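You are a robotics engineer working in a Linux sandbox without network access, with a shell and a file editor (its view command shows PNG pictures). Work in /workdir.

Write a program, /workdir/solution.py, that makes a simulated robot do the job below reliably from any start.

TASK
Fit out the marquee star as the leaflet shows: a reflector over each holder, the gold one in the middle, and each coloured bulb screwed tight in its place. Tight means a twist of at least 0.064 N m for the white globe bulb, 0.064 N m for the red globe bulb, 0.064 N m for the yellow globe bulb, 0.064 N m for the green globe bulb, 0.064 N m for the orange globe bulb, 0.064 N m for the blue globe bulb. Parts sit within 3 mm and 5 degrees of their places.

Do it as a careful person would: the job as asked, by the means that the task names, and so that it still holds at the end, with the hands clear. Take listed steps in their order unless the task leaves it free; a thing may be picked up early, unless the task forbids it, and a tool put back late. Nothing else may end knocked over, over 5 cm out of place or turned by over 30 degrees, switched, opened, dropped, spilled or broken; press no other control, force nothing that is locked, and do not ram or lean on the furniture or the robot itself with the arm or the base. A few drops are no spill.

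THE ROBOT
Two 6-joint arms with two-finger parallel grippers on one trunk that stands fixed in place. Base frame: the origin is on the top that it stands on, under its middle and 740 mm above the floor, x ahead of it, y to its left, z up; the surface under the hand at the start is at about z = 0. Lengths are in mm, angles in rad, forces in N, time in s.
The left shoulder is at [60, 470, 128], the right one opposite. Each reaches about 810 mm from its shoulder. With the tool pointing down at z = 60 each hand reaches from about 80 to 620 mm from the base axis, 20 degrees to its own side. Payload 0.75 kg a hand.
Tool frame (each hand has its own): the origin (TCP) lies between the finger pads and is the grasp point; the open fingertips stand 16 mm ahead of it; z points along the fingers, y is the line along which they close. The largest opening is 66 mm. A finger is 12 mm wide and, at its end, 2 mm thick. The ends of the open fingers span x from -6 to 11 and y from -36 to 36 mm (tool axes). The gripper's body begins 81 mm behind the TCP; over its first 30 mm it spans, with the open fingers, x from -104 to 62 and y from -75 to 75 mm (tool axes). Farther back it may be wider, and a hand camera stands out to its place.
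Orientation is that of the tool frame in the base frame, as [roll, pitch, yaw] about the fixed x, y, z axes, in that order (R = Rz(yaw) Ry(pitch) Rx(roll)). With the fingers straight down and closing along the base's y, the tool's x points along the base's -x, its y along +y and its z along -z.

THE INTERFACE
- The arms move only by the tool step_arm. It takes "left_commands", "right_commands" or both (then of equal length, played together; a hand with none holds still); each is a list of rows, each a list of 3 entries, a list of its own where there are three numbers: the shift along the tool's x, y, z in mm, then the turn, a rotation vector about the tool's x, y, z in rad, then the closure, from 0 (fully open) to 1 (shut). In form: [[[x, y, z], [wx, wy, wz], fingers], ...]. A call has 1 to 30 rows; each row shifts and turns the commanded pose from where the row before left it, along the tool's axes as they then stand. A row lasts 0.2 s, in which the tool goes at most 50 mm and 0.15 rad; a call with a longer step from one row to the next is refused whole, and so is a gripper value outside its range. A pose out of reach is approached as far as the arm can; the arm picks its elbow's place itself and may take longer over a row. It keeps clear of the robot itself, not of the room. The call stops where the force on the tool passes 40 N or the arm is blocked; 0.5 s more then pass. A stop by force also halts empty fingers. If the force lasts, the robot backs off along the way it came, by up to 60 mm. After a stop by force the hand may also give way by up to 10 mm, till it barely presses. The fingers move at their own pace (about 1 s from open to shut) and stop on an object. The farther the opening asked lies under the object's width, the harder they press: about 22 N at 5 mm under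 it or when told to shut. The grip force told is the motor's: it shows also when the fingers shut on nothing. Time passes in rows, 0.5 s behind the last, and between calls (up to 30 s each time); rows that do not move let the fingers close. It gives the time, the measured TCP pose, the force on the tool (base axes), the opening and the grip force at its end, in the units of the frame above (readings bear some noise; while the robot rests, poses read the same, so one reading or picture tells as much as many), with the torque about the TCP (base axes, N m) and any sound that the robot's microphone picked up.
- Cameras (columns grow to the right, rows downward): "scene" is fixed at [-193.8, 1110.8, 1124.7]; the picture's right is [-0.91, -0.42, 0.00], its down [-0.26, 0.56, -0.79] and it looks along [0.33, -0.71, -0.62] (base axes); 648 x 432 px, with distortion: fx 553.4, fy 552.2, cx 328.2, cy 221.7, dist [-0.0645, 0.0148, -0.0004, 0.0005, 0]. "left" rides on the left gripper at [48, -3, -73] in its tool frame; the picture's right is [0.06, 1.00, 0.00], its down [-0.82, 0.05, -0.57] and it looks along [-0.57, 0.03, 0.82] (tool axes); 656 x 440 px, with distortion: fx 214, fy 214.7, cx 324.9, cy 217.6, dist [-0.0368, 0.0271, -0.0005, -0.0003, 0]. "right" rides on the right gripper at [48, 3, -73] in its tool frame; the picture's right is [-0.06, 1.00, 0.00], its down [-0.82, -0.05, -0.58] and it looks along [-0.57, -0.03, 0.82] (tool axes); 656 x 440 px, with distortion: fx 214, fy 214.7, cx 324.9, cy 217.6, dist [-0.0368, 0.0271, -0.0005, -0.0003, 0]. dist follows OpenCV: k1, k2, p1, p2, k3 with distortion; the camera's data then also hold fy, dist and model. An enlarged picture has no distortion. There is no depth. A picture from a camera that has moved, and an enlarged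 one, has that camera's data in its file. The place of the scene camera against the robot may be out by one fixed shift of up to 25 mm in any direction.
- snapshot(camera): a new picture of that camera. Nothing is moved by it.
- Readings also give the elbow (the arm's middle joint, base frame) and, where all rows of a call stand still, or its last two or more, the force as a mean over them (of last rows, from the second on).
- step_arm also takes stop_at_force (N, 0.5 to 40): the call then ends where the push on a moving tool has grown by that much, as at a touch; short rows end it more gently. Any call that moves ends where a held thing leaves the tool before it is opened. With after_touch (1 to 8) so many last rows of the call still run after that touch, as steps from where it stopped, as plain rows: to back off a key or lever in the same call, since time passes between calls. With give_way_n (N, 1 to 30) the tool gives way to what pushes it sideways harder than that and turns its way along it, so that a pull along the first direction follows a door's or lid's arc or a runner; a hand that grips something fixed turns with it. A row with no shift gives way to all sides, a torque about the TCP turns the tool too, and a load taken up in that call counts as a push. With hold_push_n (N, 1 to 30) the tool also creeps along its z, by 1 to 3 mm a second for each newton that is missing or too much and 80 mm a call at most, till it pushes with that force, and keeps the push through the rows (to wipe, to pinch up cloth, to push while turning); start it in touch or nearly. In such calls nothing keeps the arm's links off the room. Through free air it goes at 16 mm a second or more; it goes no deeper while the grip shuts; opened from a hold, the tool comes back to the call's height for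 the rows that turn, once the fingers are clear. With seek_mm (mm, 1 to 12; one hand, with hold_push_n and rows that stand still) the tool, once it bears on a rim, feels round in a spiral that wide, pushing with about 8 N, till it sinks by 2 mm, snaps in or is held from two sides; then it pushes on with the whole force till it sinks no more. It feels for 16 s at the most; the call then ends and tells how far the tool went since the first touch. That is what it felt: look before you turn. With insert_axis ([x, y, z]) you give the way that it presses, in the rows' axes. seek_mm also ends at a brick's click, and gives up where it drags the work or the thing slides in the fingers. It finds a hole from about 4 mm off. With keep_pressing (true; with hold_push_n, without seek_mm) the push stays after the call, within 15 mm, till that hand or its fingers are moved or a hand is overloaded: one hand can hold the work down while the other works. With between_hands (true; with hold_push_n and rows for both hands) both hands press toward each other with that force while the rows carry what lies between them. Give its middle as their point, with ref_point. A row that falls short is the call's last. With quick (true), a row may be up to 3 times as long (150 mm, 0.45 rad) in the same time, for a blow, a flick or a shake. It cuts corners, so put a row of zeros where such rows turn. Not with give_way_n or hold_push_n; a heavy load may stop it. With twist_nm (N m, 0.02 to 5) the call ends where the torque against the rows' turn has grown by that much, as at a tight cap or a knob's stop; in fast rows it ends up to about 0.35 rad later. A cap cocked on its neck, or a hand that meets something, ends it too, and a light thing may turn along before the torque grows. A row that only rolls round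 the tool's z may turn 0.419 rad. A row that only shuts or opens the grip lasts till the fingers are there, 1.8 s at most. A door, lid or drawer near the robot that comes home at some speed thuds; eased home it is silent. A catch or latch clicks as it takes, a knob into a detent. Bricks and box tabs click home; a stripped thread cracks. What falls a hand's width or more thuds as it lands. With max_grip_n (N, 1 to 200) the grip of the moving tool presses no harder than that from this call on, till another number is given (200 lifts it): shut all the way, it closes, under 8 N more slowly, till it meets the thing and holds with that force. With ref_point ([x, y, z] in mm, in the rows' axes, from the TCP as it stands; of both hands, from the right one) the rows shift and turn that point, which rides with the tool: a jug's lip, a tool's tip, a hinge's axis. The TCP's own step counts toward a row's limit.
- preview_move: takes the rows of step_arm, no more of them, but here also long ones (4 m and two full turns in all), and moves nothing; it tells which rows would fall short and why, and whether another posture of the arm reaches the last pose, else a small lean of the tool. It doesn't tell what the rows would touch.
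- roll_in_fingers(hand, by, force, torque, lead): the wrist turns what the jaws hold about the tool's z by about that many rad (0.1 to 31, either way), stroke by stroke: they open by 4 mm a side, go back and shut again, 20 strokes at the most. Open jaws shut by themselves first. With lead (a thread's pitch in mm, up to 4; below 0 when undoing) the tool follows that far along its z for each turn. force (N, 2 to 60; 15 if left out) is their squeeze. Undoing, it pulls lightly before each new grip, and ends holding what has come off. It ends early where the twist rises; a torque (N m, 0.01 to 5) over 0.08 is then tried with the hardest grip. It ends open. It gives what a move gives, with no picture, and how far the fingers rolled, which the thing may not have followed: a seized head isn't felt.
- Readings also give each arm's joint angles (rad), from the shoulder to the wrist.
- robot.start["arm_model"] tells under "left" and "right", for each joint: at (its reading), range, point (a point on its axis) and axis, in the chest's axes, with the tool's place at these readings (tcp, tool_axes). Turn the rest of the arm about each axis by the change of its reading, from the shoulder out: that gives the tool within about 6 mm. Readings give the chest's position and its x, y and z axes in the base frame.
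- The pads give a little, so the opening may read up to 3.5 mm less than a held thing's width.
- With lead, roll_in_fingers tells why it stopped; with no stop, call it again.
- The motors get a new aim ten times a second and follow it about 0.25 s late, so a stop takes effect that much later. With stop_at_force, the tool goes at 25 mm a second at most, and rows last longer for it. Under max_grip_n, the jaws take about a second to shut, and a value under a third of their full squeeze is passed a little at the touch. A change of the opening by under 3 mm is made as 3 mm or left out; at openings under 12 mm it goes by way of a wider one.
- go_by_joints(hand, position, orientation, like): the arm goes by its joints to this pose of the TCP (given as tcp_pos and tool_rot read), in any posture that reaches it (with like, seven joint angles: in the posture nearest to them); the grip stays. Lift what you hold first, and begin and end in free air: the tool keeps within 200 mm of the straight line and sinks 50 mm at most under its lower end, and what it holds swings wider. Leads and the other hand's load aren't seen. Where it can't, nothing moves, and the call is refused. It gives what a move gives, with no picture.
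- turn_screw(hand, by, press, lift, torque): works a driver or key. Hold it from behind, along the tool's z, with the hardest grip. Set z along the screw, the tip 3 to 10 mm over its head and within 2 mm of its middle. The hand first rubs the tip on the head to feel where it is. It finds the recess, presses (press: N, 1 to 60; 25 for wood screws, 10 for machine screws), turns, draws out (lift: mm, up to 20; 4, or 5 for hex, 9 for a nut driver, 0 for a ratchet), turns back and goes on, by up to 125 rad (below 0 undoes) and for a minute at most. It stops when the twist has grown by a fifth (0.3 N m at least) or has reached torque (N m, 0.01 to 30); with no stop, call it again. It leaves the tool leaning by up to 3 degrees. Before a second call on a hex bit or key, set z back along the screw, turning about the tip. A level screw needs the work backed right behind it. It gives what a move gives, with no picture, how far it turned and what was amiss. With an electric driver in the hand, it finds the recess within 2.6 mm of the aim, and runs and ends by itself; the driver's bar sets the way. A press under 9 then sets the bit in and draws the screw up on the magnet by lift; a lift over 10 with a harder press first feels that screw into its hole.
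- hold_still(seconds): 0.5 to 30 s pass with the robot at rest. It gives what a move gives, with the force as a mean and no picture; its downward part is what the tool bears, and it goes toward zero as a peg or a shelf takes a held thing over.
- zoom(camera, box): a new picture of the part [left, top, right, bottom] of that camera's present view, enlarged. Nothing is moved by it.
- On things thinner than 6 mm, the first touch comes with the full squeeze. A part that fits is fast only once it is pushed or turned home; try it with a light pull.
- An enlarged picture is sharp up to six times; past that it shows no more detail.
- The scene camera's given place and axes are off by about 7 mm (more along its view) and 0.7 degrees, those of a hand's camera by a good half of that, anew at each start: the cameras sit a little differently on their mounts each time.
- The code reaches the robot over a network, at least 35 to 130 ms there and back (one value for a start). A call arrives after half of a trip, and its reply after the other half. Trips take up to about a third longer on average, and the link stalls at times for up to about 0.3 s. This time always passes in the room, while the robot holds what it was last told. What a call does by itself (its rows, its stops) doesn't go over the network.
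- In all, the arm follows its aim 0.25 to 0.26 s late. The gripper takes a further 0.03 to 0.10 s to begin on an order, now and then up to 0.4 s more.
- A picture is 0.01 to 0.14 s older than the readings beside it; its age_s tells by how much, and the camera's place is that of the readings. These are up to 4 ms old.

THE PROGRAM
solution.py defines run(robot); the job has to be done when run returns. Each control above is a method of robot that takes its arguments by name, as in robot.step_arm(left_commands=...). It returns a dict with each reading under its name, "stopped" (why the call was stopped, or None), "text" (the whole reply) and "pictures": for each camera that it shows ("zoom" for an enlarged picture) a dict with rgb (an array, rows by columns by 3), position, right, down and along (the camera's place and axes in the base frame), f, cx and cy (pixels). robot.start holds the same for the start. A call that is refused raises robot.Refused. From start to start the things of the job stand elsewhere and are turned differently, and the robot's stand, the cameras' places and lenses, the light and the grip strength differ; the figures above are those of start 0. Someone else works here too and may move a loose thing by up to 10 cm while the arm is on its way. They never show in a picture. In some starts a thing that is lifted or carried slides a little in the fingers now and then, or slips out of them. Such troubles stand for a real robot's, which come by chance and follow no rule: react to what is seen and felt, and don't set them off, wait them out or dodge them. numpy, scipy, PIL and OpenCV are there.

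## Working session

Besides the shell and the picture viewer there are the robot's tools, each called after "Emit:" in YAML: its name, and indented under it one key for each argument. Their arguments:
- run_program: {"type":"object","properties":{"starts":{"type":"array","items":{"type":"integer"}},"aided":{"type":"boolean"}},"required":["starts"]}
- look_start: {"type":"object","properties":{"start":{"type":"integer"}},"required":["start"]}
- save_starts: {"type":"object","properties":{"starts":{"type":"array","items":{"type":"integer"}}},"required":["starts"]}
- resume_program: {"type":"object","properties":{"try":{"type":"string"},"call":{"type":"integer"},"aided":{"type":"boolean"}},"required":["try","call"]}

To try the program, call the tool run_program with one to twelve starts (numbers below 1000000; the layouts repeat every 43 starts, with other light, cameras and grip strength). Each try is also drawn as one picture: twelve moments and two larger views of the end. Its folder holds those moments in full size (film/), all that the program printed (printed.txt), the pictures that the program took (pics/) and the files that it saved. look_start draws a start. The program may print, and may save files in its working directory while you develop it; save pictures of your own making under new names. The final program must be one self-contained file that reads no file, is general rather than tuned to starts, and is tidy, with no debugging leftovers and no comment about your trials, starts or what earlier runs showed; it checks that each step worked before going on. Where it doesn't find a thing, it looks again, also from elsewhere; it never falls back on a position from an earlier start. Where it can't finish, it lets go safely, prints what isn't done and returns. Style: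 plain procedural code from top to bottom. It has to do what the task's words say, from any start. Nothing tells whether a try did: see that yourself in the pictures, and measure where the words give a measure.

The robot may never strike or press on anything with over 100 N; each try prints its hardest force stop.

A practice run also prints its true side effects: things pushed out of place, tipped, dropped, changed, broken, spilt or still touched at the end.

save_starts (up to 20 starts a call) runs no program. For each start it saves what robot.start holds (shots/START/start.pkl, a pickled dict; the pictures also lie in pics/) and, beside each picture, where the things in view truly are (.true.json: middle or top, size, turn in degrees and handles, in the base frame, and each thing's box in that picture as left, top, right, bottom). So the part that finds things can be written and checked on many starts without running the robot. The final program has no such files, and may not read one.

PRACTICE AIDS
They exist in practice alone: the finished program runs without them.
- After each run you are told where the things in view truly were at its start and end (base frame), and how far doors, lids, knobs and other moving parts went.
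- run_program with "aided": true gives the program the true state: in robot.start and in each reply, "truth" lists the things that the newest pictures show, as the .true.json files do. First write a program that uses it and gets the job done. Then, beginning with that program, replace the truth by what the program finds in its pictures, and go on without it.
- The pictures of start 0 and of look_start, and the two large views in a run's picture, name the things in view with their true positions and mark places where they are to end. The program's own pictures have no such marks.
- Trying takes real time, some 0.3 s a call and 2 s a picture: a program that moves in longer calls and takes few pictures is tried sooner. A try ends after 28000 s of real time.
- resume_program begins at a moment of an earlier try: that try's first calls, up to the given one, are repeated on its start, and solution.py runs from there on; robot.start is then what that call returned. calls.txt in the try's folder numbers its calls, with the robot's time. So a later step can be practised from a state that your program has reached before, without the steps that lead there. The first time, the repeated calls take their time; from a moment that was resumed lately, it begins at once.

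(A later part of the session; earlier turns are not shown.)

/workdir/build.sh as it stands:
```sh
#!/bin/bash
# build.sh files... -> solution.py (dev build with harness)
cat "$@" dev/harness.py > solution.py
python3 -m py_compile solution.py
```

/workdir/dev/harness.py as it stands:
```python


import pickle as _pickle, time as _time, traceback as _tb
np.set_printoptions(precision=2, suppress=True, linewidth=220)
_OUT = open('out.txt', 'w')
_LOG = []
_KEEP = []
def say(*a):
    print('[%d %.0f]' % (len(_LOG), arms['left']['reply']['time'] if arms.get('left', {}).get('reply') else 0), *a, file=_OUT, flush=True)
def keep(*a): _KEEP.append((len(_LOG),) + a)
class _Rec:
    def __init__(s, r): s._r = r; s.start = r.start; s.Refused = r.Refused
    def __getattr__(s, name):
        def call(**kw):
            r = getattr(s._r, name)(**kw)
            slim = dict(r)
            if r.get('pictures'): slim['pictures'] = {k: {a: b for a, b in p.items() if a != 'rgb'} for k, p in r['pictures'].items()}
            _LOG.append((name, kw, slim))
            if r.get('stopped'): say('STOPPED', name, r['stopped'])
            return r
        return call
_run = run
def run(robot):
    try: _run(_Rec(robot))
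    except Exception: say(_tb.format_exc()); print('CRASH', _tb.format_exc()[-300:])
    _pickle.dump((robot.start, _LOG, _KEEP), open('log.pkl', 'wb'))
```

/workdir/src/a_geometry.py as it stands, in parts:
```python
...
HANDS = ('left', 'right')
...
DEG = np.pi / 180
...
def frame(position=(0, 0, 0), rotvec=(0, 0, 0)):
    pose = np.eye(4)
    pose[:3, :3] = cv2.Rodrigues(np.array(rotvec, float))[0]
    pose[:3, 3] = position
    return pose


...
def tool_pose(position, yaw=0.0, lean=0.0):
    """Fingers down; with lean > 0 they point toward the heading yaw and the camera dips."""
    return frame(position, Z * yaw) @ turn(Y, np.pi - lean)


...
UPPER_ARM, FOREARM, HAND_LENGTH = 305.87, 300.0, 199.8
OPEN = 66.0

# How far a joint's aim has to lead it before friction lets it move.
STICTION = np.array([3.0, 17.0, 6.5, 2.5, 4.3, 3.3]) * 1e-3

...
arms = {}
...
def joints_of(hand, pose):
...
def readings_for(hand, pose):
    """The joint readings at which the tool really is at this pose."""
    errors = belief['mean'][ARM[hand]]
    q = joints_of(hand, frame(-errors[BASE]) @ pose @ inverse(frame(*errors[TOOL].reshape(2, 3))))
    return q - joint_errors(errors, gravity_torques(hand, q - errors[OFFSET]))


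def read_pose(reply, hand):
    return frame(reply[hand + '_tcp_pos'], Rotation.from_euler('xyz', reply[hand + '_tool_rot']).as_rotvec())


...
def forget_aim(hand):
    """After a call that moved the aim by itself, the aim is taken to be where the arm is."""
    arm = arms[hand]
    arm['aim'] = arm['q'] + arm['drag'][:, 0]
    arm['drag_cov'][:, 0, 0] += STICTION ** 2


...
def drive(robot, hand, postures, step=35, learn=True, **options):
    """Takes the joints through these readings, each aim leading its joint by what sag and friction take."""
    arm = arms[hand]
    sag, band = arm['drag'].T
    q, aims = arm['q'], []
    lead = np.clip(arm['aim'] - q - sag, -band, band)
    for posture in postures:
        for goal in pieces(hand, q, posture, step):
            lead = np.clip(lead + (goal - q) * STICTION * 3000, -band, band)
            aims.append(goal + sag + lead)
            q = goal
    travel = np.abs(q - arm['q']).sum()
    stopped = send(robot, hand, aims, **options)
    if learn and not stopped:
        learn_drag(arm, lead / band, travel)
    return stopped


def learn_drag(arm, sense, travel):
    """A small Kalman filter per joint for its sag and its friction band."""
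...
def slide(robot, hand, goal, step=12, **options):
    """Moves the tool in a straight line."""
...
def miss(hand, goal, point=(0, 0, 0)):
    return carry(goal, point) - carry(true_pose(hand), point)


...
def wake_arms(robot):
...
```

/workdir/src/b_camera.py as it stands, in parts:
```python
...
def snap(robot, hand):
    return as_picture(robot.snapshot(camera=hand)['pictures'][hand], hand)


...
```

```bash
cd /workdir; cat runs/009_start5/out.txt | cut -c1-250; grep -v miss runs/009_start0/out.txt | cut -c1-250 | head -12
```

```text
[3 4] left miss [ 27.7 -59.6  51.9] [-1.03  0.91  0.21 -0.03  2.2  -0.27]
[5 5] left miss [21.6 22.6 43.8] [-0.99  0.88  0.33 -0.05  2.19 -0.23]
[7 7] left miss [  3.   33.5 -40.7] [-0.78  0.47  0.85 -0.17  2.17 -0.3 ]
[9 8] left miss [119.8   1.7 -43.7] [-0.75  0.5   0.79 -0.16  2.19 -0.28]
[11 10] left miss [ -8.6  -0.9 -68.5] [-0.45  0.33  1.01 -0.07  1.96 -0.14]
[17 18] left 0 [-64.5  51.7  -3.4] [-8.2 31.  18.8] [10.4  8.8 -0.4] [-0.2  0.8  5.7] [ 2.2 -1.1 -5.5] sag [ 248.36  206.62 -128.38   -7.79  139.85  296.08] band [ 1.2  22.65 11.7   1.    7.38  1.32]
[23 22] left 1 [-0.2 -0.4  2.2] [-0.9 -1.  -0.4] [-0.5  0.3  1.6] [ 0.4 -0.1 -0.5] [-1.3  2.1  2.6] sag [ 243.99  203.84 -131.67   -0.37  152.63  289.99] band [ 1.2  18.72 10.29  1.1   5.22  4.37]
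[28 28] left 2 [-26.8 -13.1   1. ] [-5.3  5.2  8. ] [-0.9 -0.3 -1.7] [-2.8 -0.   1.7] [ 1.7  2.6 -0.6] sag [214.6  121.92  -6.62 -56.33  84.48 262.7 ] band [ 1.2  23.2   8.92  1.    5.74  2.21]
[34 32] left 3 [ 0.6 -0.8  1.8] [-0.6 -0.2 -1.1] [-1.4 -0.2 -2.3] [1.8 0.6 1.3] [-1.5 -0.2 -0.9] sag [211.02 118.97  -0.81 -48.59  80.5  257.41] band [ 1.2  21.1   4.28  2.08  2.27  2.65]
[39 37] left 4 [ 6.8 16.6  9.2] [ 8.1  0.6 -3. ] [-0.8 -0.5  4.1] [0.9 1.8 1.4] [ 2.2 -3.1 -3.1] sag [ 293.58   82.24   15.53 -174.83   69.6   424.86] band [ 5.4  19.22  2.6   1.    1.97  2.14]
[45 42] left 5 [ 2.4 -0.7  2.4] [ 1.4  2.1 -1.1] [ 1.   0.9 -1.8] [ 0.5 -0.5 -2.8] [-1.4 -2.2  1. ] sag [ 287.21   93.04    8.09 -147.62   74.23  392.02] band [ 2.5  20.22  7.78  1.    7.74  2.38]
[50 47] left 6 [ 19.5 -25.4 -12.3] [-0.4 -9.4  4.6] [  0.5  -0.8 -10.2] [-3.3  0.3  4.8] [0.6 0.6 2.2] sag [ 201.4   239.88 -206.85   10.78  173.85  253.66] band [ 1.2  23.79 11.7   1.    7.73  2.37]
[56 51] left 7 [ 3.4  0.4 -4.1] [-1.2 -0.8  5.1] [-0.  -0.  -4.5] [-0.   0.5 -0.7] [-1.5 -0.4  0.4] sag [ 199.    241.52 -199.15   16.9   161.36  252.19] band [ 1.24 21.01  5.28  1.44  3.74  2.07]
[61 56] left 8 [-6.6  7.3 -3.4] [ 0.5  3.2 -2.1] [-2.3  2.   6.4] [ 2.   2.7 -2.6] [ 1.3  0.3 -0.4] sag [ 238.21  187.3  -105.22  -64.16  105.41  307.5 ] band [ 2.56 23.5   7.07  2.82  3.57  3.98]
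[67 61] left 9 [-0.   0.9  0.8] [-0.6 -0.9 -0.3] [-0.4  0.1  4.1] [ 1.  -1.9 -0.4] [-0.8 -0.1  2.4] sag [ 232.68  185.86 -105.32  -56.22  107.61  299.06] band [ 1.2  20.98  8.92  1.44  1.87  4.09]
[69 65] right miss [ 6.6 26.2  7.2] [0.93 0.73 0.37 0.02 2.2  0.3 ]
[71 66] right miss [   4.4 -103.1   -7.6] [0.91 0.71 0.43 0.02 2.19 0.28]
[73 67] right miss [ 120.  -129.7  -39.8] [0.89 0.71 0.42 0.02 2.2  0.27]
[75 70] right miss [172.9 -19.2 -20.5] [-0.13 -0.18  1.69  0.41  1.91 -0.22]
[77 72] right miss [  0.9 -60.9 -13.6] [0.2  0.04 1.5  0.26 2.01 0.45]
[83 86] right 0 [-156.8   -4.8  -12.6] [ 28.2 -46.5  86. ] [ 72.9 -30.8  28.6] [56.2 12.6  6.6] [ 26.5  37.5 -31.9] sag [-583.12  340.25 -294.44  -63.05  544.2  -650.91] band [ 5.4  30.6  11.7   4.5   1.72  5.94]
[89 92] right 1 [-22.4  34.8  -8.4] [-11.5   0.7 -14.9] [-18.7  -4.4   4.9] [ -1.3 -11.3   3.6] [ 2.3 -7.  -6.3] sag [-553.    271.38 -152.79   65.03  467.14 -683.62] band [ 5.4  27.99 11.7   4.5   7.74  1.36]
[94 100] right 2 [-65.2  44.1  -1.7] [-41.1  -4.   13. ] [-13.5  -3.3  30.5] [ 5.8 -7.2 11.2] [-17.6 -14.   -7.5] sag [-479.16   12.53  165.56  269.5   279.94 -630.88] band [ 4.51 30.6  11.7   4.5   7.74  1.32]
[100 105] right 3 [ -1.  -17.   -7.3] [ 9.1 -6.3  2.2] [13.8 -3.5 -2.4] [-3.2  3.8 -0.7] [-1.1  5.5 -6.4] sag [-480.59   32.08  158.73  172.75  318.05 -620.52] band [ 5.4  28.71 11.2   4.5   1.72  5.93]
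[105 114] right 4 [  2.8 -22.7  52.7] [ 21.7 -17.6  27.4] [ 32.6 -30.7 -30.8] [ 20.4 -26.5 -40.6] [ 37.1  33.9 -24.6] sag [-706.21  125.05  -88.29  161.49  617.07 -742.47] band [ 5.4  30.6  11.65  4.5   1.72  5.94]
[111 121] right 5 [-20.1  46.3  -1.9] [-17.5  20.1  -0.3] [-30.8  -6.5   6. ] [ -7.5 -25.   -2. ] [ 10.5 -32.3 -22.3] sag [-732.98   16.12   41.78  545.25  566.17 -968.84] band [ 5.4  23.94 11.7   2.9   7.74  1.32]
[116 130] right 6 [ 87.8  32.7 -70.4] [ 23.   58.5 -60.1] [-40.8  34.4  -6.3] [-24.  -11.8 -22.1] [-11.2 -10.1  12.9] sag [-431.59  214.38  -27.36   85.01  294.33 -607.65] band [ 5.4  30.6  11.7   4.5   1.72  5.94]
[122 135] right 7 [ 0.9 -7.2  2.5] [-6.1  0.6  3.8] [ 6.9 -5.5  4. ] [ 4.3 -4.  -3.4] [-4.2  1.6  1. ] sag [-424.59  218.6   -50.3    53.    334.82 -582.38] band [ 3.09 28.07 11.06  1.    7.74  1.71]
[127 140] right 8 [ -3.2 -14.4  16.3] [ 9.9 -9.7  6. ] [ 1.2 -4.7  7.8] [ 7.4  0.2 -2.5] [ 4.2  2.5 -7.7] sag [-521.87  192.04  -78.73  165.68  376.96 -680.1 ] band [ 5.4  30.6  11.69  4.5   5.75  5.94]
[133 144] right 9 [-4.7  3.8  6.4] [ 6.1 -4.8 -6.7] [-6.2  1.1  2.4] [-0.7  1.4 -4.6] [-1.5  0.3  3.2] sag [-513.8   164.02  -52.8   165.73  357.41 -684.97] band [ 5.4  27.26 11.7   4.5   7.74  5.94]
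[17 17] left 0 [-53.   55.2  -6.7] [-3.4 27.4 14.4] [ 7.2  5.5 -1.5] [-0.9 -1.   7.9] [ 2.   1.  -2.1] sag [ 253.38  192.23 -145.1     9.33  154.    217.59] band [ 1.2  19.2  10.02  3.52  5.82  1.32]
[23 21] left 1 [1.  0.6 2.1] [-0.   0.4 -1. ] [ 1.1 -1.2  0.1] [-1.5  1.4 -0.6] [2.1 0.  1.3] sag [ 252.47  188.37 -147.26   23.52  152.93  212.13] band [ 1.64 18.37  9.73  1.5   3.15  2.29]
[28 26] left 2 [-17.1 -12.8  -1.9] [-2.7  0.7  0.8] [-3.   0.9  0.9] [-0.6 -0.9  0.7] [-2.6  1.7 -0.5] sag [231.75 160.69 -99.5  -28.43 121.1  199.2 ] band [ 3.86 16.97  2.6   3.81  4.09  4.65]
[34 31] left 3 [-0.5  0.7  2.5] [ 0.7 -1.  -0.6] [-0.3 -0.1 -1.6] [-1.7  0.2 -1.1] [-0.3  0.2  2.5] sag [228.65 152.76 -90.85 -27.49 115.54 201.28] band [ 3.38 17.12  4.76  3.96  3.38  3.17]
[39 36] left 4 [-0.3 20.1 -1.5] [ 5.8  4.  -0.2] [0.4 0.9 3.6] [ 2.1 -0.5 -4.6] [-2.2  1.3  0.7] sag [ 290.13   97.42  -12.97 -114.59   82.41  313.96] band [ 1.2  19.09 11.43  1.    3.56  2.04]
[45 40] left 5 [ 4.4 -1.9  3.1] [ 1.  -3.2  1.9] [-1.3  1.2 -0.9] [ 0.6 -0.2  0.2] [ 0.9  0.2 -1.8] sag [ 298.76  105.57  -23.05 -121.63   82.15  320.67] band [ 3.43 18.52  8.43  4.5   4.33  5.94]
[50 45] left 6 [ 16.3 -22.   -6.2] [ 1.9 -7.9  5.4] [  1.   -2.8 -12.9] [-1.4 -1.6 -1.6] [-1.9  0.2  0.2] sag [ 213.94  254.82 -251.54   35.97  187.95  188.32] band [ 3.53 16.78 10.86  4.5   5.39  3.8 ]
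[56 50] left 7 [-0.1  1.5  6.2] [ 0.1  0.1 -2.1] [-0.8  0.8  4.2] [-0.6  0.9  0.1] [ 0.3 -0.  -1.2] sag [ 218.6   234.48 -230.82   29.02  174.21  196.77] band [ 3.73 16.92 11.7   3.35  7.74  4.07]
[61 54] left 8 [-5.6  6.7 -3.2] [-0.3  3.2 -4.3] [-0.2  0.8 -0.3] [-0.4  1.2 -0.6] [ 0.1  0.7 -0.2] sag [ 246.51  189.7  -144.27  -30.43  125.65  235.77] band [ 3.16 20.19  7.09  3.63  4.16  3.11]
[67 58] left 9 [-0.   1.3 -1.3] [0.9 0.1 4.1] [-2.5 -1.6 -0.3] [ 0.2  0.3 -1. ] [0.9 0.4 2.5] sag [ 245.19  185.36 -143.2   -22.37  125.33  231.56] band [ 1.2  17.81  5.15  1.    4.45  1.32]
[83 83] right 0 [-157.6   19.6  -24.9] [-33.4 -85.    9.2] [ 31.5 -64.   17.2] [ 34.9 -54.5 -34.8] [ 89.4  18.  -36.3] sag [-545.79  500.8  -389.35 -126.92  784.49 -720.52] band [ 1.2  30.6  11.7   4.5   1.72  5.94]
[89 92] right 1 [ 16.2  50.4 -16.1] [-10.4  42.2 -23.9] [-52.   10.7 -12.3] [-34.6 -14.7  18.2] [ -0.  -40.3   1.2] sag [-514.75  286.13  -88.82  173.16  420.65 -908.59] band [ 5.4  28.72  6.65  3.31  7.74  2.51]
```

```bash
cd /workdir; python3 - <<'E'
s=open('src/a_geometry.py').read()
s=s.replace('''    if learn and not stopped:
        learn_drag(arm, lead / band, travel)
''','''    if np.abs(arm['aim'] - arm['q'] - sag - lead).max() > 0.1 and learn:
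        forget_aim(hand)
    elif learn and not stopped:
        learn_drag(arm, lead / band, travel)
''')
s=s.replace('''OPEN = 66.0
''','''OPEN = 66.0
LOWEST = np.array([-2.6, -1.3, 0.4, -2.2, 0.25, -2.97])
HIGHEST = np.array([2.6, 1.35, 2.75, 2.2, 2.12, 2.97])
''')
s=s.replace('''def read_pose(''','''def joint_room(q):
    """How far a posture is from the limits and the singular postures; negative beyond them."""
    return np.minimum(q - LOWEST, HIGHEST - q).min()


def read_pose(''')
open('src/a_geometry.py','w').write(s)
E
cat > dev/e1.py <<'E'


def run(robot):
    wake_arms(robot)
    V={'left':[([310,40,230],-55,10),([300,130,220],-45,0),([270,230,220],-35,-5),([420,200,220],-30,0),([370,290,200],-20,0)],
       'right':[([320,-110,230],50,5),([300,-250,220],40,0),([430,-270,220],25,0),([430,-440,220],0,0),([260,-440,220],0,-5)]}
    for h in HANDS:
        for p,y,l in V[h]:
            g=tool_pose(p,y*DEG,l*DEG);q=readings_for(h,g)
            if joint_room(q)<0: say('skip',q);continue
            drive(robot,h,[q]);say(h,'miss',miss(h,g),arms[h]['q'])
            snap(robot,h);keep('pic',h,arms[h]['q'],arms[h]['width'])
        rng=np.random.default_rng(1)
        s=1 if h=='left' else -1
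        for k in range(12):
            if k%2==0:
                while True:
                    g=tool_pose([rng.uniform(280,420),s*rng.uniform(-20,150)-47*(s<0),rng.uniform(110,150)],-s*rng.uniform(0,100)*DEG,rng.uniform(-5,25)*DEG)
                    if joint_room(readings_for(h,g))>.1: break
                drive(robot,h,[readings_for(h,g)])
            else: g=frame(rng.normal(size=3)*[3,3,8])@g;slide(robot,h,g)
            out=[miss(h,g)]
            for i in range(4):
                slide(robot,h,g);out.append(miss(h,g))
            say(h,k,*[o.round(1) for o in out],'sag',(arms[h]['drag'][:,0]*1e3).round(0),'band',(arms[h]['drag'][:,1]*1e3).round(0))
            snap(robot,h);keep('pic',h,arms[h]['q'],arms[h]['width'])
        drive(robot,h,[readings_for(h,tool_pose([300,s*300,220],-s*30*DEG,0))])
E
python3 - <<'E'
s=open('/workdir/dev/harness.py').read()
s=s.replace("_LOG.append((name, kw, slim))","_LOG.append((name, kw, slim, {h: np.array(arms[h].get('aim', np.zeros(6))) for h in arms}))")
open('/workdir/dev/harness.py','w').write(s)
E
./build.sh src/a_geometry.py src/b_camera.py dev/e1.py
```

```text
(no output)
```

Emit:
run_program:
  starts: [0,5,6]

```text
start 0: the program ran to its end; ended at 147 s after 168 calls; force stops 0; side effects: none; picture: runs/010_start0/film.png
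truly, at the start (base frame, mm): gold reflector middle [542.0, 235.0, 16.0], turned 14.0 degrees; silver reflector middle [469.0, 273.0, 20.0], turned -90.0 degrees; silver reflector middle [279.0, 168.0, 20.0], turned -90.0 degrees; silver reflector middle [374.0, 168.0, 20.0], turned -90.0 degrees; silver reflector middle [469.0, 168.0, 20.0], turned -90.0 degrees; silver reflector middle [204.0, 256.0, 15.0], turned -70.0 degrees; white globe bulb middle [361.0, -440.0, 20.0], turned 12.0 degrees; red globe bulb middle [339.0, -231.0, 33.0], turned 86.0 degrees; yellow globe bulb middle [500.0, -414.0, 31.0], turned -106.0 degrees; green globe bulb middle [469.0, -262.0, 42.0], turned -90.0 degrees; orange globe bulb middle [529.0, -345.0, 31.0], turned 88.0 degrees; blue globe bulb middle [220.0, -433.0, 20.0], turned 79.0 degrees; marquee star middle [376.0, -47.0, 32.0], turned -90.0 degrees; black project board middle [374.0, -47.0, 13.0], turned -90.0 degrees; marquee star leaflet middle [647.0, -63.0, 133.0], turned -89.0 degrees; blue t-shirt middle [353.0, 485.0, 46.0], its own corners (two of the hem, then the upper outer ends) [[310.0, 386.0, 2.0], [328.0, 418.0, 1.0], [392.0, 388.0, 30.0], [378.0, 389.0, 4.0]], the middle of its top edge [374.0, 543.0, 79.0], 12% lying open
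truly, at the end (base frame, mm): gold reflector middle [542.0, 235.0, 16.0], turned 14.0 degrees; silver reflector middle [469.0, 273.0, 20.0], turned -90.0 degrees; silver reflector middle [279.0, 168.0, 20.0], turned -90.0 degrees; silver reflector middle [374.0, 168.0, 20.0], turned -90.0 degrees; silver reflector middle [469.0, 168.0, 20.0], turned -90.0 degrees; silver reflector middle [204.0, 256.0, 15.0], turned -70.0 degrees; white globe bulb middle [361.0, -440.0, 20.0], turned 12.0 degrees; red globe bulb middle [339.0, -231.0, 33.0], turned 86.0 degrees; yellow globe bulb middle [500.0, -414.0, 31.0], turned -106.0 degrees; green globe bulb middle [469.0, -262.0, 42.0], turned -90.0 degrees; orange globe bulb middle [529.0, -345.0, 31.0], turned 88.0 degrees; blue globe bulb middle [220.0, -433.0, 20.0], turned 79.0 degrees; blue t-shirt middle [353.0, 485.0, 46.0], its own corners (two of the hem, then the upper outer ends) [[310.0, 386.0, 2.0], [328.0, 418.0, 1.0], [392.0, 388.0, 30.0], [378.0, 389.0, 4.0]], the middle of its top edge [374.0, 543.0, 79.0], 12% lying open; black project board middle [374.0, -47.0, 13.0], turned -90.0 degrees; marquee star middle [376.0, -47.0, 32.0], turned -90.0 degrees; marquee star leaflet middle [647.0, -63.0, 133.0], turned -89.0 degrees

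start 5: the program ran to its end; ended at 150 s after 168 calls; force stops 0; side effects: none; picture: runs/010_start5/film.png
truly, at the start (base frame, mm): gold reflector middle [374.0, 273.0, 20.0], turned -90.0 degrees; silver reflector middle [540.0, 308.0, 17.0], turned -84.0 degrees; silver reflector middle [216.0, 268.0, 20.0], turned -1.0 degrees; silver reflector middle [374.0, 168.0, 20.0], turned -90.0 degrees; silver reflector middle [469.0, 168.0, 20.0], turned -90.0 degrees; silver reflector middle [279.0, 273.0, 20.0], turned -90.0 degrees; white globe bulb middle [438.0, -442.0, 20.0], turned 126.0 degrees; red globe bulb middle [360.0, -201.0, 35.0], turned 102.0 degrees; yellow globe bulb middle [512.0, -300.0, 31.0], turned -179.0 degrees; green globe bulb middle [469.0, -262.0, 42.0], turned -90.0 degrees; orange globe bulb middle [279.0, -262.0, 42.0], turned -90.0 degrees; blue globe bulb middle [277.0, -464.0, 20.0], turned -111.0 degrees; marquee star middle [376.0, -47.0, 32.0], turned -90.0 degrees; black project board middle [374.0, -47.0, 13.0], turned -90.0 degrees; marquee star leaflet middle [644.0, -47.0, 133.0], turned -90.0 degrees; blue t-shirt middle [353.0, 485.0, 46.0], its own corners (two of the hem, then the upper outer ends) [[310.0, 386.0, 2.0], [328.0, 418.0, 1.0], [392.0, 388.0, 30.0], [378.0, 389.0, 4.0]], the middle of its top edge [374.0, 543.0, 79.0], 12% lying open
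truly, at the end (base frame, mm): gold reflector middle [374.0, 273.0, 20.0], turned -90.0 degrees; silver reflector middle [540.0, 308.0, 17.0], turned -84.0 degrees; silver reflector middle [216.0, 268.0, 20.0], turned -1.0 degrees; silver reflector middle [374.0, 168.0, 20.0], turned -90.0 degrees; silver reflector middle [469.0, 168.0, 20.0], turned -90.0 degrees; silver reflector middle [279.0, 273.0, 20.0], turned -90.0 degrees; white globe bulb middle [438.0, -442.0, 20.0], turned 126.0 degrees; red globe bulb middle [360.0, -201.0, 35.0], turned 102.0 degrees; yellow globe bulb middle [512.0, -300.0, 31.0], turned -179.0 degrees; green globe bulb middle [469.0, -262.0, 42.0], turned -90.0 degrees; orange globe bulb middle [279.0, -262.0, 42.0], turned -90.0 degrees; blue globe bulb middle [277.0, -464.0, 20.0], turned -111.0 degrees; blue t-shirt middle [353.0, 485.0, 46.0], its own corners (two of the hem, then the upper outer ends) [[310.0, 386.0, 2.0], [328.0, 418.0, 1.0], [392.0, 388.0, 30.0], [378.0, 389.0, 4.0]], the middle of its top edge [374.0, 543.0, 79.0], 12% lying open; marquee star middle [376.0, -47.0, 32.0], turned -90.0 degrees; black project board middle [374.0, -47.0, 13.0], turned -90.0 degrees; marquee star leaflet middle [644.0, -47.0, 133.0], turned -90.0 degrees

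start 6: the program ran to its end; ended at 147 s after 168 calls; force stops 0; side effects: none; picture: runs/010_start6/film.png
truly, at the start (base frame, mm): gold reflector middle [324.0, 273.0, 20.0], turned -90.0 degrees; silver reflector middle [419.0, 273.0, 20.0], turned -90.0 degrees; silver reflector middle [229.0, 168.0, 20.0], turned -90.0 degrees; silver reflector middle [324.0, 168.0, 20.0], turned -90.0 degrees; silver reflector middle [419.0, 168.0, 20.0], turned -90.0 degrees; silver reflector middle [155.0, 303.0, 15.0], turned 40.0 degrees; white globe bulb middle [255.0, -451.0, 19.0], turned 20.0 degrees; red globe bulb middle [324.0, -262.0, 42.0], turned -90.0 degrees; yellow globe bulb middle [456.0, -401.0, 30.0], turned 116.0 degrees; green globe bulb middle [482.0, -155.0, 31.0], turned -132.0 degrees; orange globe bulb middle [235.0, -190.0, 35.0], turned -8.0 degrees; blue globe bulb middle [207.0, -461.0, 20.0], turned 140.0 degrees; marquee star middle [326.0, -47.0, 32.0], turned -90.0 degrees; black project board middle [324.0, -47.0, 13.0], turned -90.0 degrees; marquee star leaflet middle [594.0, -47.0, 133.0], turned -90.0 degrees; blue t-shirt middle [302.0, 485.0, 46.0], its own corners (two of the hem, then the upper outer ends) [[260.0, 386.0, 2.0], [278.0, 418.0, 2.0], [342.0, 388.0, 30.0], [328.0, 389.0, 4.0]], the middle of its top edge [324.0, 543.0, 79.0], 12% lying open
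truly, at the end (base frame, mm): silver reflector middle [419.0, 273.0, 20.0], turned -90.0 degrees; silver reflector middle [229.0, 168.0, 20.0], turned -90.0 degrees; silver reflector middle [324.0, 168.0, 20.0], turned -90.0 degrees; silver reflector middle [419.0, 168.0, 20.0], turned -90.0 degrees; silver reflector middle [155.0, 303.0, 15.0], turned 40.0 degrees; white globe bulb middle [255.0, -451.0, 19.0], turned 20.0 degrees; red globe bulb middle [324.0, -262.0, 42.0], turned -90.0 degrees; yellow globe bulb middle [456.0, -401.0, 30.0], turned 116.0 degrees; green globe bulb middle [482.0, -155.0, 31.0], turned -132.0 degrees; orange globe bulb middle [235.0, -190.0, 35.0], turned -8.0 degrees; blue globe bulb middle [207.0, -461.0, 20.0], turned 140.0 degrees; blue t-shirt middle [302.0, 485.0, 46.0], its own corners (two of the hem, then the upper outer ends) [[260.0, 386.0, 2.0], [278.0, 418.0, 2.0], [342.0, 388.0, 30.0], [328.0, 389.0, 4.0]], the middle of its top edge [324.0, 543.0, 79.0], 12% lying open; black project board middle [324.0, -47.0, 13.0], turned -90.0 degrees; marquee star middle [326.0, -47.0, 32.0], turned -90.0 degrees; marquee star leaflet middle [594.0, -47.0, 133.0], turned -90.0 degrees
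```

```bash
cd /workdir; cat runs/010_start5/out.txt | cut -c1-250 | sed 's/  */ /g'
```

```text
[3 4] left miss [ 0.1 1. 12.3] [-1.05 0.59 0.87 0.02 1.54 -0.09]
[5 6] left miss [-0.9 1.2 0. ] [-0.95 0.4 1.14 -0. 1.61 -0.17]
[7 7] left miss [ 1. -2.2 -0.9] [-0.84 0.11 1.5 -0.02 1.61 -0.22]
[9 9] left miss [3.6 0.3 3.5] [-0.65 0.51 0.98 0. 1.65 -0.12]
[11 10] left miss [-2.5 -0.3 -0.7] [-0.52 0.2 1.46 0. 1.48 -0.18]
[17 17] left 0 [-2.1 1.4 1.4] [1. 0.4 3.3] [-0.2 0.6 -0.6] [-0.7 0.7 -1.1] [ 1.1 -1. -0.4] sag [ 2. -24. -2. -3. -4. 2.] band [ 3. 21. 8. 1. 4. 4.]
[23 22] left 1 [ 0.9 -1.1 -0.2] [-0.5 0.6 0.2] [-0.9 1.1 0.2] [ 1.1 -1.2 -0.3] [ 0.6 -0.3 -0.4] sag [ 1. -18. -11. 1. 3. 2.] band [ 3. 21. 8. 2. 2. 3.]
[29 29] left 2 [-0.1 -0.1 3.2] [1.1 0.6 1.8] [ 0.1 0.2 -0.6] [ 0.6 -1.8 2.2] [ 0.4 -0.7 -0.4] sag [ 0. -25. -11. 1. -1. 0.] band [ 3. 21. 3. 1. 2. 4.]
[35 33] left 3 [-0.1 -0.1 0. ] [ 0.7 -0.9 -0.5] [-1. 0.1 0.7] [-0.3 1.2 0. ] [ 0.6 -0.2 -0.5] sag [ 0. -23. -13. 2. 2. -1.] band [ 3. 21. 4. 2. 2. 3.]
[41 40] left 4 [-2.4 1.1 -4. ] [ 1.6 0.1 -0.7] [1.8 0.3 1.2] [-0.2 -0.5 1.9] [-0.2 -0.9 0.9] sag [ 1. -23. -9. -3. -1. -3.] band [ 3. 21. 7. 2. 3. 2.]
[47 45] left 5 [ 0.6 -0.2 0.3] [-1. -0.3 0.1] [-0.6 0.8 -1.3] [ 0.2 0.2 -1.2] [ 0.1 -0.3 1.2] sag [ -1. -24. -9. 1. 0. -1.] band [ 3. 20. 8. 2. 3. 3.]
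[53 50] left 6 [ 1.1 0.1 -0.3] [-2.3 1.1 -0.9] [1.3 0.7 1. ] [ 1.2 -0.2 -0.2] [-0.5 -0.1 -0.7] sag [ 2. -25. -4. -1. -1. 1.] band [ 2. 21. 7. 1. 3. 5.]
[59 54] left 7 [ 0.5 -0.3 0.6] [ 0.3 -0.9 1. ] [-0.6 0.2 -0.4] [-1.2 -0.4 -0.1] [-0.8 -0.8 0. ] sag [ -2. -27. -4. -0. -3. -6.] band [ 2. 20. 4. 2. 2. 4.]
[65 59] left 8 [ 0.1 0.6 -3.8] [1.2 0.4 1.9] [1.2 0.6 2.1] [-0.4 0.1 0.5] [-0.8 -0.1 -1.7] sag [ 2. -24. -2. -3. -3. -1.] band [ 3. 20. 5. 1. 2. 3.]
[71 64] left 9 [-0.5 -0.2 -0.2] [-0. 0.1 0.6] [-0.8 -1.6 0. ] [ 1.1 -0.1 -0.4] [ 0.4 -0.3 0.9] sag [ 1. -22. -8. -3. -2. 2.] band [ 3. 20. 6. 2. 2. 3.]
[77 70] left 10 [0.6 0.3 2.3] [-0.1 -0. 0.2] [ 0.1 0.8 -3.4] [ 0.2 -1.6 1.6] [ 0.4 -0.1 2.5] sag [ -1. -25. -10. 4. -4. -6.] band [ 2. 17. 8. 3. 3. 4.]
[83 74] left 11 [-1.2 2.3 -3.5] [0.6 0. 0.9] [0.3 0.2 0.3] [-1.1 0.8 -1.3] [ 1. -0.9 1.2] sag [ -0. -24. -9. 3. -1. -1.] band [ 2. 17. 7. 2. 3. 2.]
[86 79] right miss [ 0. 0.1 10.6] [ 0.95 0.45 1.07 -0.01 1.56 0.08]
[88 81] right miss [ 0.5 0.3 -3.1] [0.74 0.08 1.53 0. 1.53 0.04]
[90 82] right miss [-1.1 1.8 1.6] [ 0.49 0.41 1.13 -0. 1.61 0.06]
[92 84] right miss [-1.6 -2. 2.6] [0.08 0.24 1.35 0. 1.55 0.08]
[94 86] right miss [-1.1 1.7 -3.4] [ 0.13 -0.27 1.84 0.01 1.64 0.13]
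[100 94] right 0 [3.7 1.4 2.6] [-1.4 0. 0.9] [3.1 1.3 4.1] [ 0.5 0.5 -0.2] [-0.7 -0.7 -0.3] sag [ 3. -16. -8. 0. -5. 6.] band [ 3. 15. 6. 1. 3. 3.]
[106 98] right 1 [-0.1 0.1 2.5] [-0.4 0.5 -0.2] [ 0.3 -1.8 -2.1] [ 1.4 -0.5 0.7] [-0.7 0.5 -0.6] sag [ 0. -17. -7. 2. -4. 3.] band [ 2. 17. 4. 1. 3. 3.]
[112 104] right 2 [0.6 1.4 4. ] [-0.7 -0.8 1.5] [-0.6 -1. 0.9] [0.6 0.5 1.8] [ 1.5 -0.9 1.5] sag [ 1. -26. -9. 1. -6. 3.] band [ 3. 20. 8. 1. 5. 5.]
[118 108] right 3 [-0.2 -0.6 0.3] [-0.9 -0.1 -1.7] [ 0.9 -0.4 -0.9] [0.4 0.6 2. ] [ 0.1 0.9 -2.4] sag [ 2. -22. -12. 0. -3. 2.] band [ 3. 20. 5. 1. 4. 5.]
[124 113] right 4 [-0. -3.2 -4.3] [0.1 1.2 1.5] [0.4 0.3 0.1] [-1. -0.4 -1.5] [ 0.2 -0.5 2. ] sag [ 1. -21. -6. -1. -2. 2.] band [ 2. 17. 6. 1. 3. 3.]
[130 118] right 5 [0.8 0.7 1.7] [-0.2 0.4 -1.1] [ 0. -0.5 -1.8] [-0.2 -0.7 0.4] [1.1 0.6 0.9] sag [ -2. -21. -7. 0. -6. -3.] band [ 2. 19. 7. 1. 3. 2.]
[136 122] right 6 [-0.7 0.9 1.7] [-0.8 -0.8 0.4] [-0.5 0.5 0.2] [-0.3 0.6 -0.1] [-0.2 0.3 -0.9] sag [ 2. -21. -12. -1. 3. 2.] band [ 3. 20. 10. 1. 6. 5.]
[142 127] right 7 [-1.2 0.3 0.2] [ 0.2 -1. 2. ] [ 1.4 0.8 -0.8] [-0.7 0.6 -3.3] [-0.2 -0.4 3. ] sag [ 2. -25. -5. 1. -3. -2.] band [ 1. 17. 8. 1. 3. 3.]
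[148 132] right 8 [ 0. 0.4 -0.8] [0.7 0.8 2.4] [ 0. -0.2 -1.8] [-0.6 -0.7 -2. ] [ 0. -0.3 1.1] sag [ 2. -23. -8. -2. -0. 4.] band [ 3. 18. 7. 3. 2. 1.]
[154 136] right 9 [-0.5 -0.8 0.3] [ 0.5 -0. -1.1] [-0.3 1.5 -0.6] [-0.7 -0.2 -0.2] [-0.1 0.1 0.5] sag [ 4. -21. -7. -2. 0. 6.] band [ 2. 19. 7. 3. 2. 2.]
[160 143] right 10 [ 0.5 -0.2 0.6] [ 0.6 -0.5 0.3] [-0.7 0.2 -0.1] [-0.2 0.1 -0.1] [ 1. -0.6 0.3] sag [ 2. -24. -5. -1. -2. 4.] band [ 2. 19. 6. 2. 3. 3.]
[166 148] right 11 [-0.2 1. -0.3] [0.7 0.2 2.4] [-0.9 -0.9 -2.2] [-0. 0.1 0.4] [0.7 0.3 1.2] sag [ 4. -24. -8. -0. 1. 7.] band [ 2. 17. 6. 1. 2. 3.]
```

```bash
cd /workdir; cat > dev/lib.py <<'E'
import sys,pickle,glob,os
for f in sorted(glob.glob('/workdir/src/*.py')): exec(compile(open(f).read(),f,'exec'))
np.set_printoptions(precision=2,suppress=True,linewidth=220)
def load(run):
    run=glob.glob('/workdir/runs/'+run+'*')[0]
    st,L,K=pickle.load(open(run+'/log.pkl','rb'));return run,st,L,K
def data_of(run,L,i):
    k,p=list(L[i][2]['pictures'].items())[0]
    return dict(p,rgb=cv2.imread('%s/pics/%03d_%s.png'%(run,i+1,k))[...,::-1].copy())
def grid(ims,cols,out='/workdir/pics/m.png',scale=1):
    h=max(i.shape[0] for i in ims);w=max(i.shape[1] for i in ims);rows=-(-len(ims)//cols)
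    W=np.zeros((h*rows,w*cols,3),np.uint8)
    for k,i in enumerate(ims): W[h*(k//cols):h*(k//cols)+i.shape[0],w*(k%cols):w*(k%cols)+i.shape[1]]=i
    cv2.imwrite(out,cv2.resize(W,None,fx=scale,fy=scale,interpolation=cv2.INTER_AREA)[...,::-1])
def dots(im,px,col=(0,255,0),r=1):
    for u in px.reshape(-1,2):
        if np.isfinite(u).all() and abs(u).max()<3000: cv2.circle(im,(int(u[0]*16),int(u[1]*16)),int(16*r),col,-1,cv2.LINE_AA,4)
    return im
def img(p): return np.ascontiguousarray(np.clip(p['rgb'],0,255).astype(np.uint8))
E
cat > t12.py <<'E'
exec(open('dev/lib.py').read())
run,st,L,K=load('010_start5');h='left'
np.set_printoptions(precision=1)
q0=u0=None
for i,(n,kw,r,aim) in enumerate(L[:60]):
    if n!='step_arm': continue
    q=joints_of(h,read_pose(r,h));u=aim[h]
    if q0 is not None and i>40: print(i,len(kw[h+'_commands']),'du',(u-u0)*1e3,'dq',(q-q0)*1e3,'gap',(u-q)*1e3,r[h+'_tcp_pos'],r[h+'_tool_rot'],r[h+'_joint angles'])
    q0,u0=q,u
print(L[50][2]['text']);print(L[52][2]['pictures'])
E
python3 t12.py | sed 's/  */ /g'
```

```text
42 1 du [ -3.5 43. -24.5 -3.9 13.3 -12.1] dq [ -4.3 -0.2 -7. -0.9 4.1 -11.9] gap [ -1.3 -0.2 -19.8 -3.4 5.1 -2.1] [318.1, 61.4, 150.6] [-3.141, 0.293, 1.466] [0.927, 0.297, 0.0, 1.461, 0.213, 1.176, -0.812]
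43 1 du [ 6.4 1.9 -4. 3.6 2.9 5.1] dq [ 2.1 4.1 -7.4 2.3 5.6 -3.3] gap [ 3. -2.5 -16.4 -2.1 2.4 6.3] [319.7, 61.5, 150.8] [-3.14, 0.29, 1.47] [0.923, 0.3, 0.0, 1.454, 0.213, 1.182, -0.81]
44 1 du [ -6.2 -43.4 17.3 -5.9 -9.2 5.7] dq [-0.2 -2.7 0.9 -5.2 -4.6 8.1] gap [ -3. -43.1 -0. -2.8 -2.1 3.9] [319.3, 60.4, 152.2] [3.14, 0.298, 1.463] [0.925, 0.298, 0.0, 1.454, 0.218, 1.176, -0.819]
45 1 du [-1. 33.7 2. 5.1 7.7 -7.3] dq [-1.1 -1.3 1.7 1.6 2.4 -0.6] gap [-2.9 -8.1 0.4 0.8 3.2 -2.8] [318.5, 61.0, 152.1] [3.141, 0.295, 1.462] [0.925, 0.297, 0.0, 1.456, 0.216, 1.18, -0.817]
46 1 du [-0. 8.1 0.4 1.6 -4.3 -1.3] dq [ 0.9 3.8 1.7 -0.2 0.2 0.1] gap [-3.8 -3.8 -0.9 2.6 -1.4 -4.2] [318.6, 61.5, 149.7] [-3.138, 0.291, 1.464] [0.925, 0.3, 0.0, 1.457, 0.216, 1.18, -0.817]
48 6 du [ 114.8 149.4 -123.7 118. -144.2 -505.9] dq [ 107.3 147.1 -105.5 118.5 -143.2 -501.8] gap [ 3.7 -1.5 -19.1 2. -2.4 -8.3] [414.7, 67.6, 114.9] [3.14, 0.319, 2.047] [0.817, 0.449, 0.0, 1.351, 0.098, 1.037, -0.314]
49 1 du [ 1.7 2.2 -2.5 -2.2 0.4 -4.3] dq [ 3.3 7.4 -13.3 0.2 1.7 -4.1] gap [ 2.1 -6.8 -8.3 -0.4 -3.7 -8.4] [418.1, 66.6, 115.5] [3.14, 0.323, 2.054] [0.815, 0.456, 0.0, 1.337, 0.098, 1.04, -0.309]
50 1 du [ -7.1 -44.4 23.7 -1.4 -0.3 -0.2] dq [-3.8 -3.1 10.1 -1.7 0.7 -4.1] gap [ -1.1 -48.1 5.3 -0.2 -4.8 -4.5] [414.5, 67.0, 113.6] [-3.138, 0.316, 2.056] [0.817, 0.454, 0.0, 1.346, 0.099, 1.04, -0.307]
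51 1 du [ 5.9 -2.1 0.7 3.5 -2.2 10.4] dq [ 0.2 -4.9 4.2 3.2 -2.3 0.4] gap [ 4.6 -45.4 1.7 0.1 -4.7 5.5] [414.6, 67.9, 114.8] [3.141, 0.318, 2.054] [0.817, 0.449, 0.0, 1.351, 0.096, 1.038, -0.307]
52 1 du [ 1.9 43.4 -17.1 -3.4 -0.1 3.4] dq [ 2.4 2. -4.3 -0.6 -0.6 2.4] gap [ 4.1 -3.9 -11.1 -2.6 -4.1 6.5] [416.3, 67.8, 115.3] [3.14, 0.321, 2.054] [0.815, 0.45, 0.0, 1.347, 0.096, 1.037, -0.307]
54 1 du [ 11.8 6.5 -26.9 -4.2 29.3 12. ] dq [ 10.3 7.9 -28.1 -0.5 27.8 16. ] gap [ 5.5 -5.3 -10. -6.3 -2.6 2.5] [421.4, 70.0, 119.3] [3.138, 0.314, 2.046] [0.805, 0.457, 0.0, 1.319, 0.098, 1.063, -0.326]
55 1 du [ 1.4 -42.5 14.4 -3.6 -7.2 -13.3] dq [ 4.3 -3.1 7.7 -10.6 -7.9 -2.7] gap [ 2.6 -44.7 -3.3 0.6 -1.9 -8.1] [421.6, 70.6, 118.9] [-3.135, 0.32, 2.059] [0.801, 0.456, 0.0, 1.326, 0.108, 1.058, -0.323]
56 1 du [ -7.1 41.7 -15.1 8.2 5.5 -1.1] dq [ -4.4 3.2 -10.5 13.4 5.6 -10.5] gap [-0.1 -6.2 -8. -4.6 -1.9 1.2] [422.5, 69.5, 120.3] [3.138, 0.318, 2.058] [0.805, 0.457, 0.0, 1.316, 0.096, 1.063, -0.312]
57 1 du [ 5. -40.7 10.6 -6.3 -4.8 16.5] dq [ 4.2 0.7 0.1 -8.2 0.5 16.6] gap [ 0.7 -47.6 2.6 -2.7 -7.3 1.2] [423.1, 70.1, 120.0] [3.141, 0.319, 2.049] [0.801, 0.457, 0.0, 1.318, 0.103, 1.061, -0.33]
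58 1 du [ -4.7 -2. 3.6 3. -2.4 -10.9] dq [ 0.2 -3.1 5.9 -1. -4.6 0.9] gap [ -4.3 -46.5 0.3 1.3 -5.1 -10.7] [422.7, 70.5, 119.9] [3.141, 0.321, 2.049] [0.799, 0.456, 0.0, 1.323, 0.105, 1.058, -0.33]
time: 48.3
left_tcp_pos: [414.5, 67.0, 113.6]
left_tool_rot: [-3.138, 0.316, 2.056]
left_ft_force: [7.0, -7.3, -0.3]
left_torque: [-0.07, -0.12, -0.01]
left_grip_width: 66.0
left_grasp_force: 0.1
left_joint angles: [0.817, 0.454, 0.0, 1.346, 0.099, 1.04, -0.307]
left_elbow: [187.0, 335.0, 372.1]
right_tcp_pos: [293.8, -199.1, 295.8]
right_tool_rot: [-3.123, -0.012, -3.14]
right_ft_force: [-0.5, -0.7, -0.3]
right_torque: [-0.03, -0.02, -0.04]
right_grip_width: 66.0
right_grasp_force: 0.0
right_joint angles: [0.86, 0.037, 0.0, 1.299, -0.002, 1.829, 0.855]
right_elbow: [106.0, -416.9, 425.8]
left joints allow a turn about the tool's z of: [2.618, -3.316]
chest position: [-0.1, 0.1, 128.0]
chest axes: [[1.0, 0.0, 0.0], [0.0, 1.0, 0.0], [0.0, 0.0, 1.0]]
{}
```

```bash
cd /workdir; python3 -c "import matplotlib; print(matplotlib.__version__)"; cat > t12.py <<'E'
exec(open('dev/lib.py').read())
np.set_printoptions(precision=1)
ims=[]
for rn in('010_start5','010_start0'):
  run,st,L,K=load(rn)
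  for h in HANDS:
    q0=u0=None;D=[]
    for i,(n,kw,r,aim) in enumerate(L):
        if n!='step_arm' or h+'_commands' not in kw: continue
        q=joints_of(h,read_pose(r,h));u=aim[h];j=np.array(r[h+'_joint angles'])[[0,1,3,4,5,6]]*([-1,1,1,-1,1,-1] if h=='left' else 1)+np.array([0,1,-1,0,0,0])*11.22*DEG
        if q0 is not None: D.append((len(kw[h+'_commands']),u-u0,q-q0,u-q,q-j,u-j))
        q0,u0=q,u
    n=np.array([d[0] for d in D]);du,dq,gap,e,gj=[np.array([d[k] for d in D])*1e3 for k in range(1,6)]
    print(rn,h,'ik-joint mean',e.mean(0),'sd',e.std(0))
    for j in range(6):
        im=np.full((200,200,3),255,np.uint8);s=[6,2,4,6,6,6][j]
        cv2.line(im,(100,0),(100,200),(200,200,200));cv2.line(im,(0,100),(200,100),(200,200,200));cv2.rectangle(im,(0,0),(199,199),0)
        for a,b,c in zip(dq[:,j],gap[:,j],n): cv2.circle(im,(int(100+np.clip(a*5,-90,90)),int(100-b*s)),2,(255,0,0) if c>1 else (0,0,255),-1)
        ims.append(im)
grid(ims,6)
E
python3 t12.py | sed 's/  */ /g'
```

```text
010_start5 left ik-joint mean [ 0. -0.3 -0.6 0.1 0.2 -0.8] sd [0.7 0.8 1.1 1. 1.2 1.1]
010_start5 right ik-joint mean [-0. -0.5 -0.2 -0.1 -0.1 0.5] sd [0.6 0.8 1.2 1. 1. 1.2]
010_start0 left ik-joint mean [-0.3 -0.3 -0.3 0. -0.1 -0.9] sd [0.6 0.9 1. 1.1 1.2 1.2]
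010_start0 right ik-joint mean [ 0.1 -0.3 -0.3 -0. 0. 0.6] sd [0.7 0.8 1.1 1.2 1.1 1.2]Traceback (most recent call last):
  File "<string>", line 1, in <module>
    import matplotlib; print(matplotlib.__version__)
    ^^^^^^^^^^^^^^^^^
ModuleNotFoundError: No module named 'matplotlib'
```

View /workdir/pics/m.png

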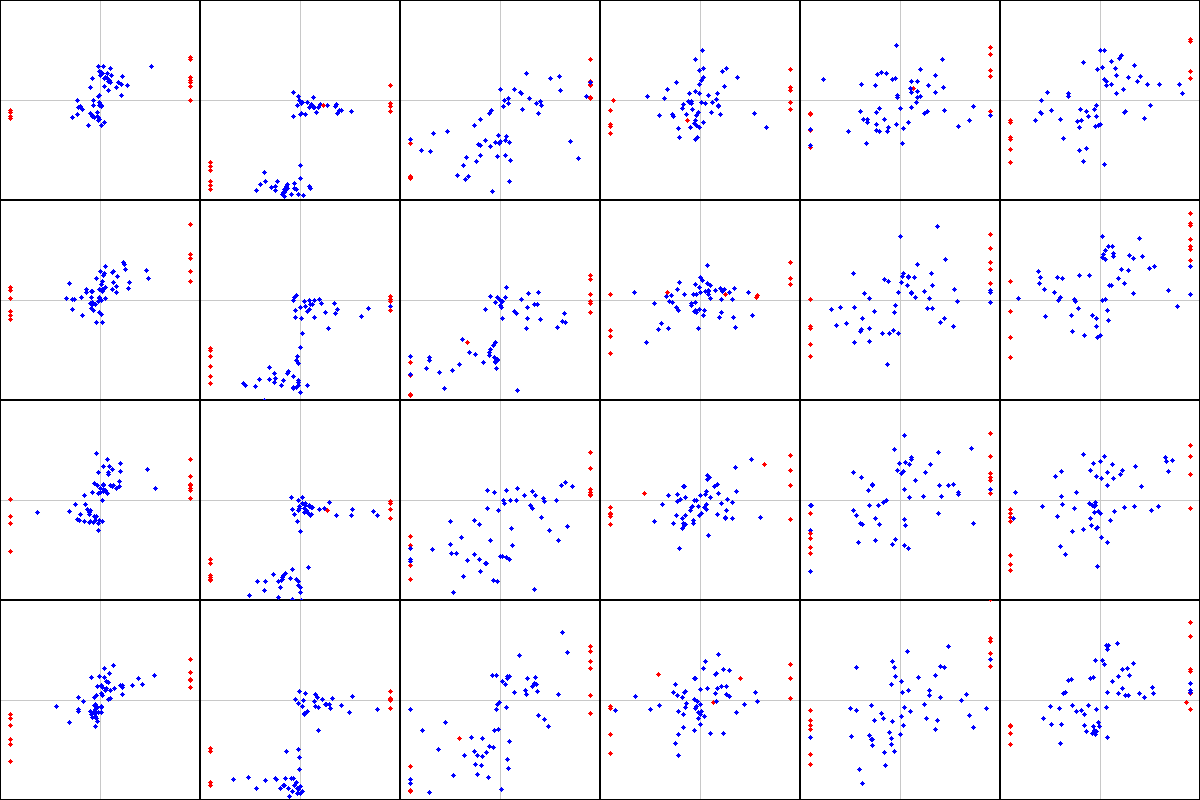

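```bash
cd /workdir; cat > t12.py <<'E'
exec(open('dev/lib.py').read())
np.set_printoptions(precision=2)
A=[];B=[];W=[]
for rn in('010_start5','010_start0','010_start6'):
  run,st,L,K=load(rn)
  for h in HANDS:
    q0=u0=None;D=[]
    for i,(n,kw,r,aim) in enumerate(L):
        if n!='step_arm' or h+'_commands' not in kw: continue
        q=joints_of(h,read_pose(r,h));u=aim[h]
        if q0 is not None: D.append((len(kw[h+'_commands']),u-u0,q-q0,u-q,u0-q0,q))
        q0,u0=q,u
    n=np.array([d[0] for d in D]);du,dq,gap,g0,Q=[np.array([d[k] for d in D])*1e3 for k in range(1,6)]
    e=np.full(gap.shape,np.nan)
    for j in range(6):
        m=np.abs(dq[:,j])>2;M=np.stack([np.ones(len(n)),np.sign(dq[:,j])],1);c=np.linalg.lstsq(M[m],gap[m,j],rcond=None)[0];e[m,j]=(gap[:,j]-M@c)[m]
    print(rn,h,np.nanstd(e[n==1],0),np.nanstd(e[n>1],0))
    A.append(e[n==1]);B.append(np.c_[du,g0][n==1]);W.append(Q[n==1])
A=np.vstack(A);B=np.vstack(B)
for j in range(6):
    m=np.isfinite(A[:,j]);M=np.c_[B[m][:,:6],np.ones(m.sum())];c=np.linalg.lstsq(M,A[m,j],rcond=None)[0];print(j,m.sum(),c,A[m,j].std(),(A[m,j]-M@c).std())
print(np.ma.corrcoef(np.ma.masked_invalid(A.T)))
E
python3 t12.py | sed 's/  */ /g'
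```

```text
010_start5 left [1.33 7.26 5.69 2.66 3.39 3.43] [1.9 4.78 6.52 2.34 3.79 3.95]
010_start5 right [1.64 3.91 4.89 2.53 3.79 3.22] [3.02 5.29 5.46 3.61 4.18 5.12]
010_start0 left [1.36 3.12 6.16 2.82 3.72 4.05] [2.46 3.82 5.86 3.05 3.83 4.73]
010_start0 right [1.85 5.3 5.66 3.26 4.29 2.61] [2.78 6.25 7.57 3.52 5.08 4.61]
010_start6 left [ 1.88 11.67 5.03 3.38 4.14 3.42] [2.77 5.9 6.27 3.21 5.91 5.25]
010_start6 right [1.9 4.07 4.41 2.68 4.58 2.58] [3.26 6.41 5.8 3.36 3.8 4.05]
0 137 [-0.05 0.01 -0. -0. 0.01 0.03 0.22] 1.728963048280167 1.6847408601528695
1 179 [-0.14 0.08 0.01 -0.11 0.05 0.09 -1.26] 6.7017187663663575 6.186526217251733
2 225 [ 0.04 -0.04 -0.01 -0. -0.05 -0.01 -0.06] 5.385141536039004 5.262300575107488
3 186 [ 0.05 -0. 0.01 0.05 -0.02 -0.06 -0.16] 2.92274796748004 2.8425544022132785
4 250 [-0.02 0.02 0.05 -0.03 0.08 -0.02 -0.2 ] 4.0216707220929 3.948789953393917
5 219 [-0.04 0.01 0.01 -0.08 0.01 -0.01 0.19] 3.2766356482737127 3.2533216869641604
[[1.0000000000000002 -0.06492346435140964 -0.023844885934249698 -0.583394536878957 -0.03952075295289582 0.5391578943099445]
 [-0.06492346435140964 1.0000000000000002 -0.30513602309186116 -0.029918364527321318 0.31728055352881745 0.038645606127359754]
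 [-0.023844885934249698 -0.30513602309186116 1.0 0.08586553916307511 -0.6547423569858473 -0.10337245923509515]
 [-0.583394536878957 -0.029918364527321318 0.08586553916307511 1.0 0.07125223449486284 -0.5439827459413188]
 [-0.03952075295289582 0.31728055352881745 -0.6547423569858473 0.07125223449486284 1.0 0.07196764964987104]
 [0.5391578943099445 0.038645606127359754 -0.10337245923509515 -0.5439827459413188 0.07196764964987104 1.0000000000000002]]
```

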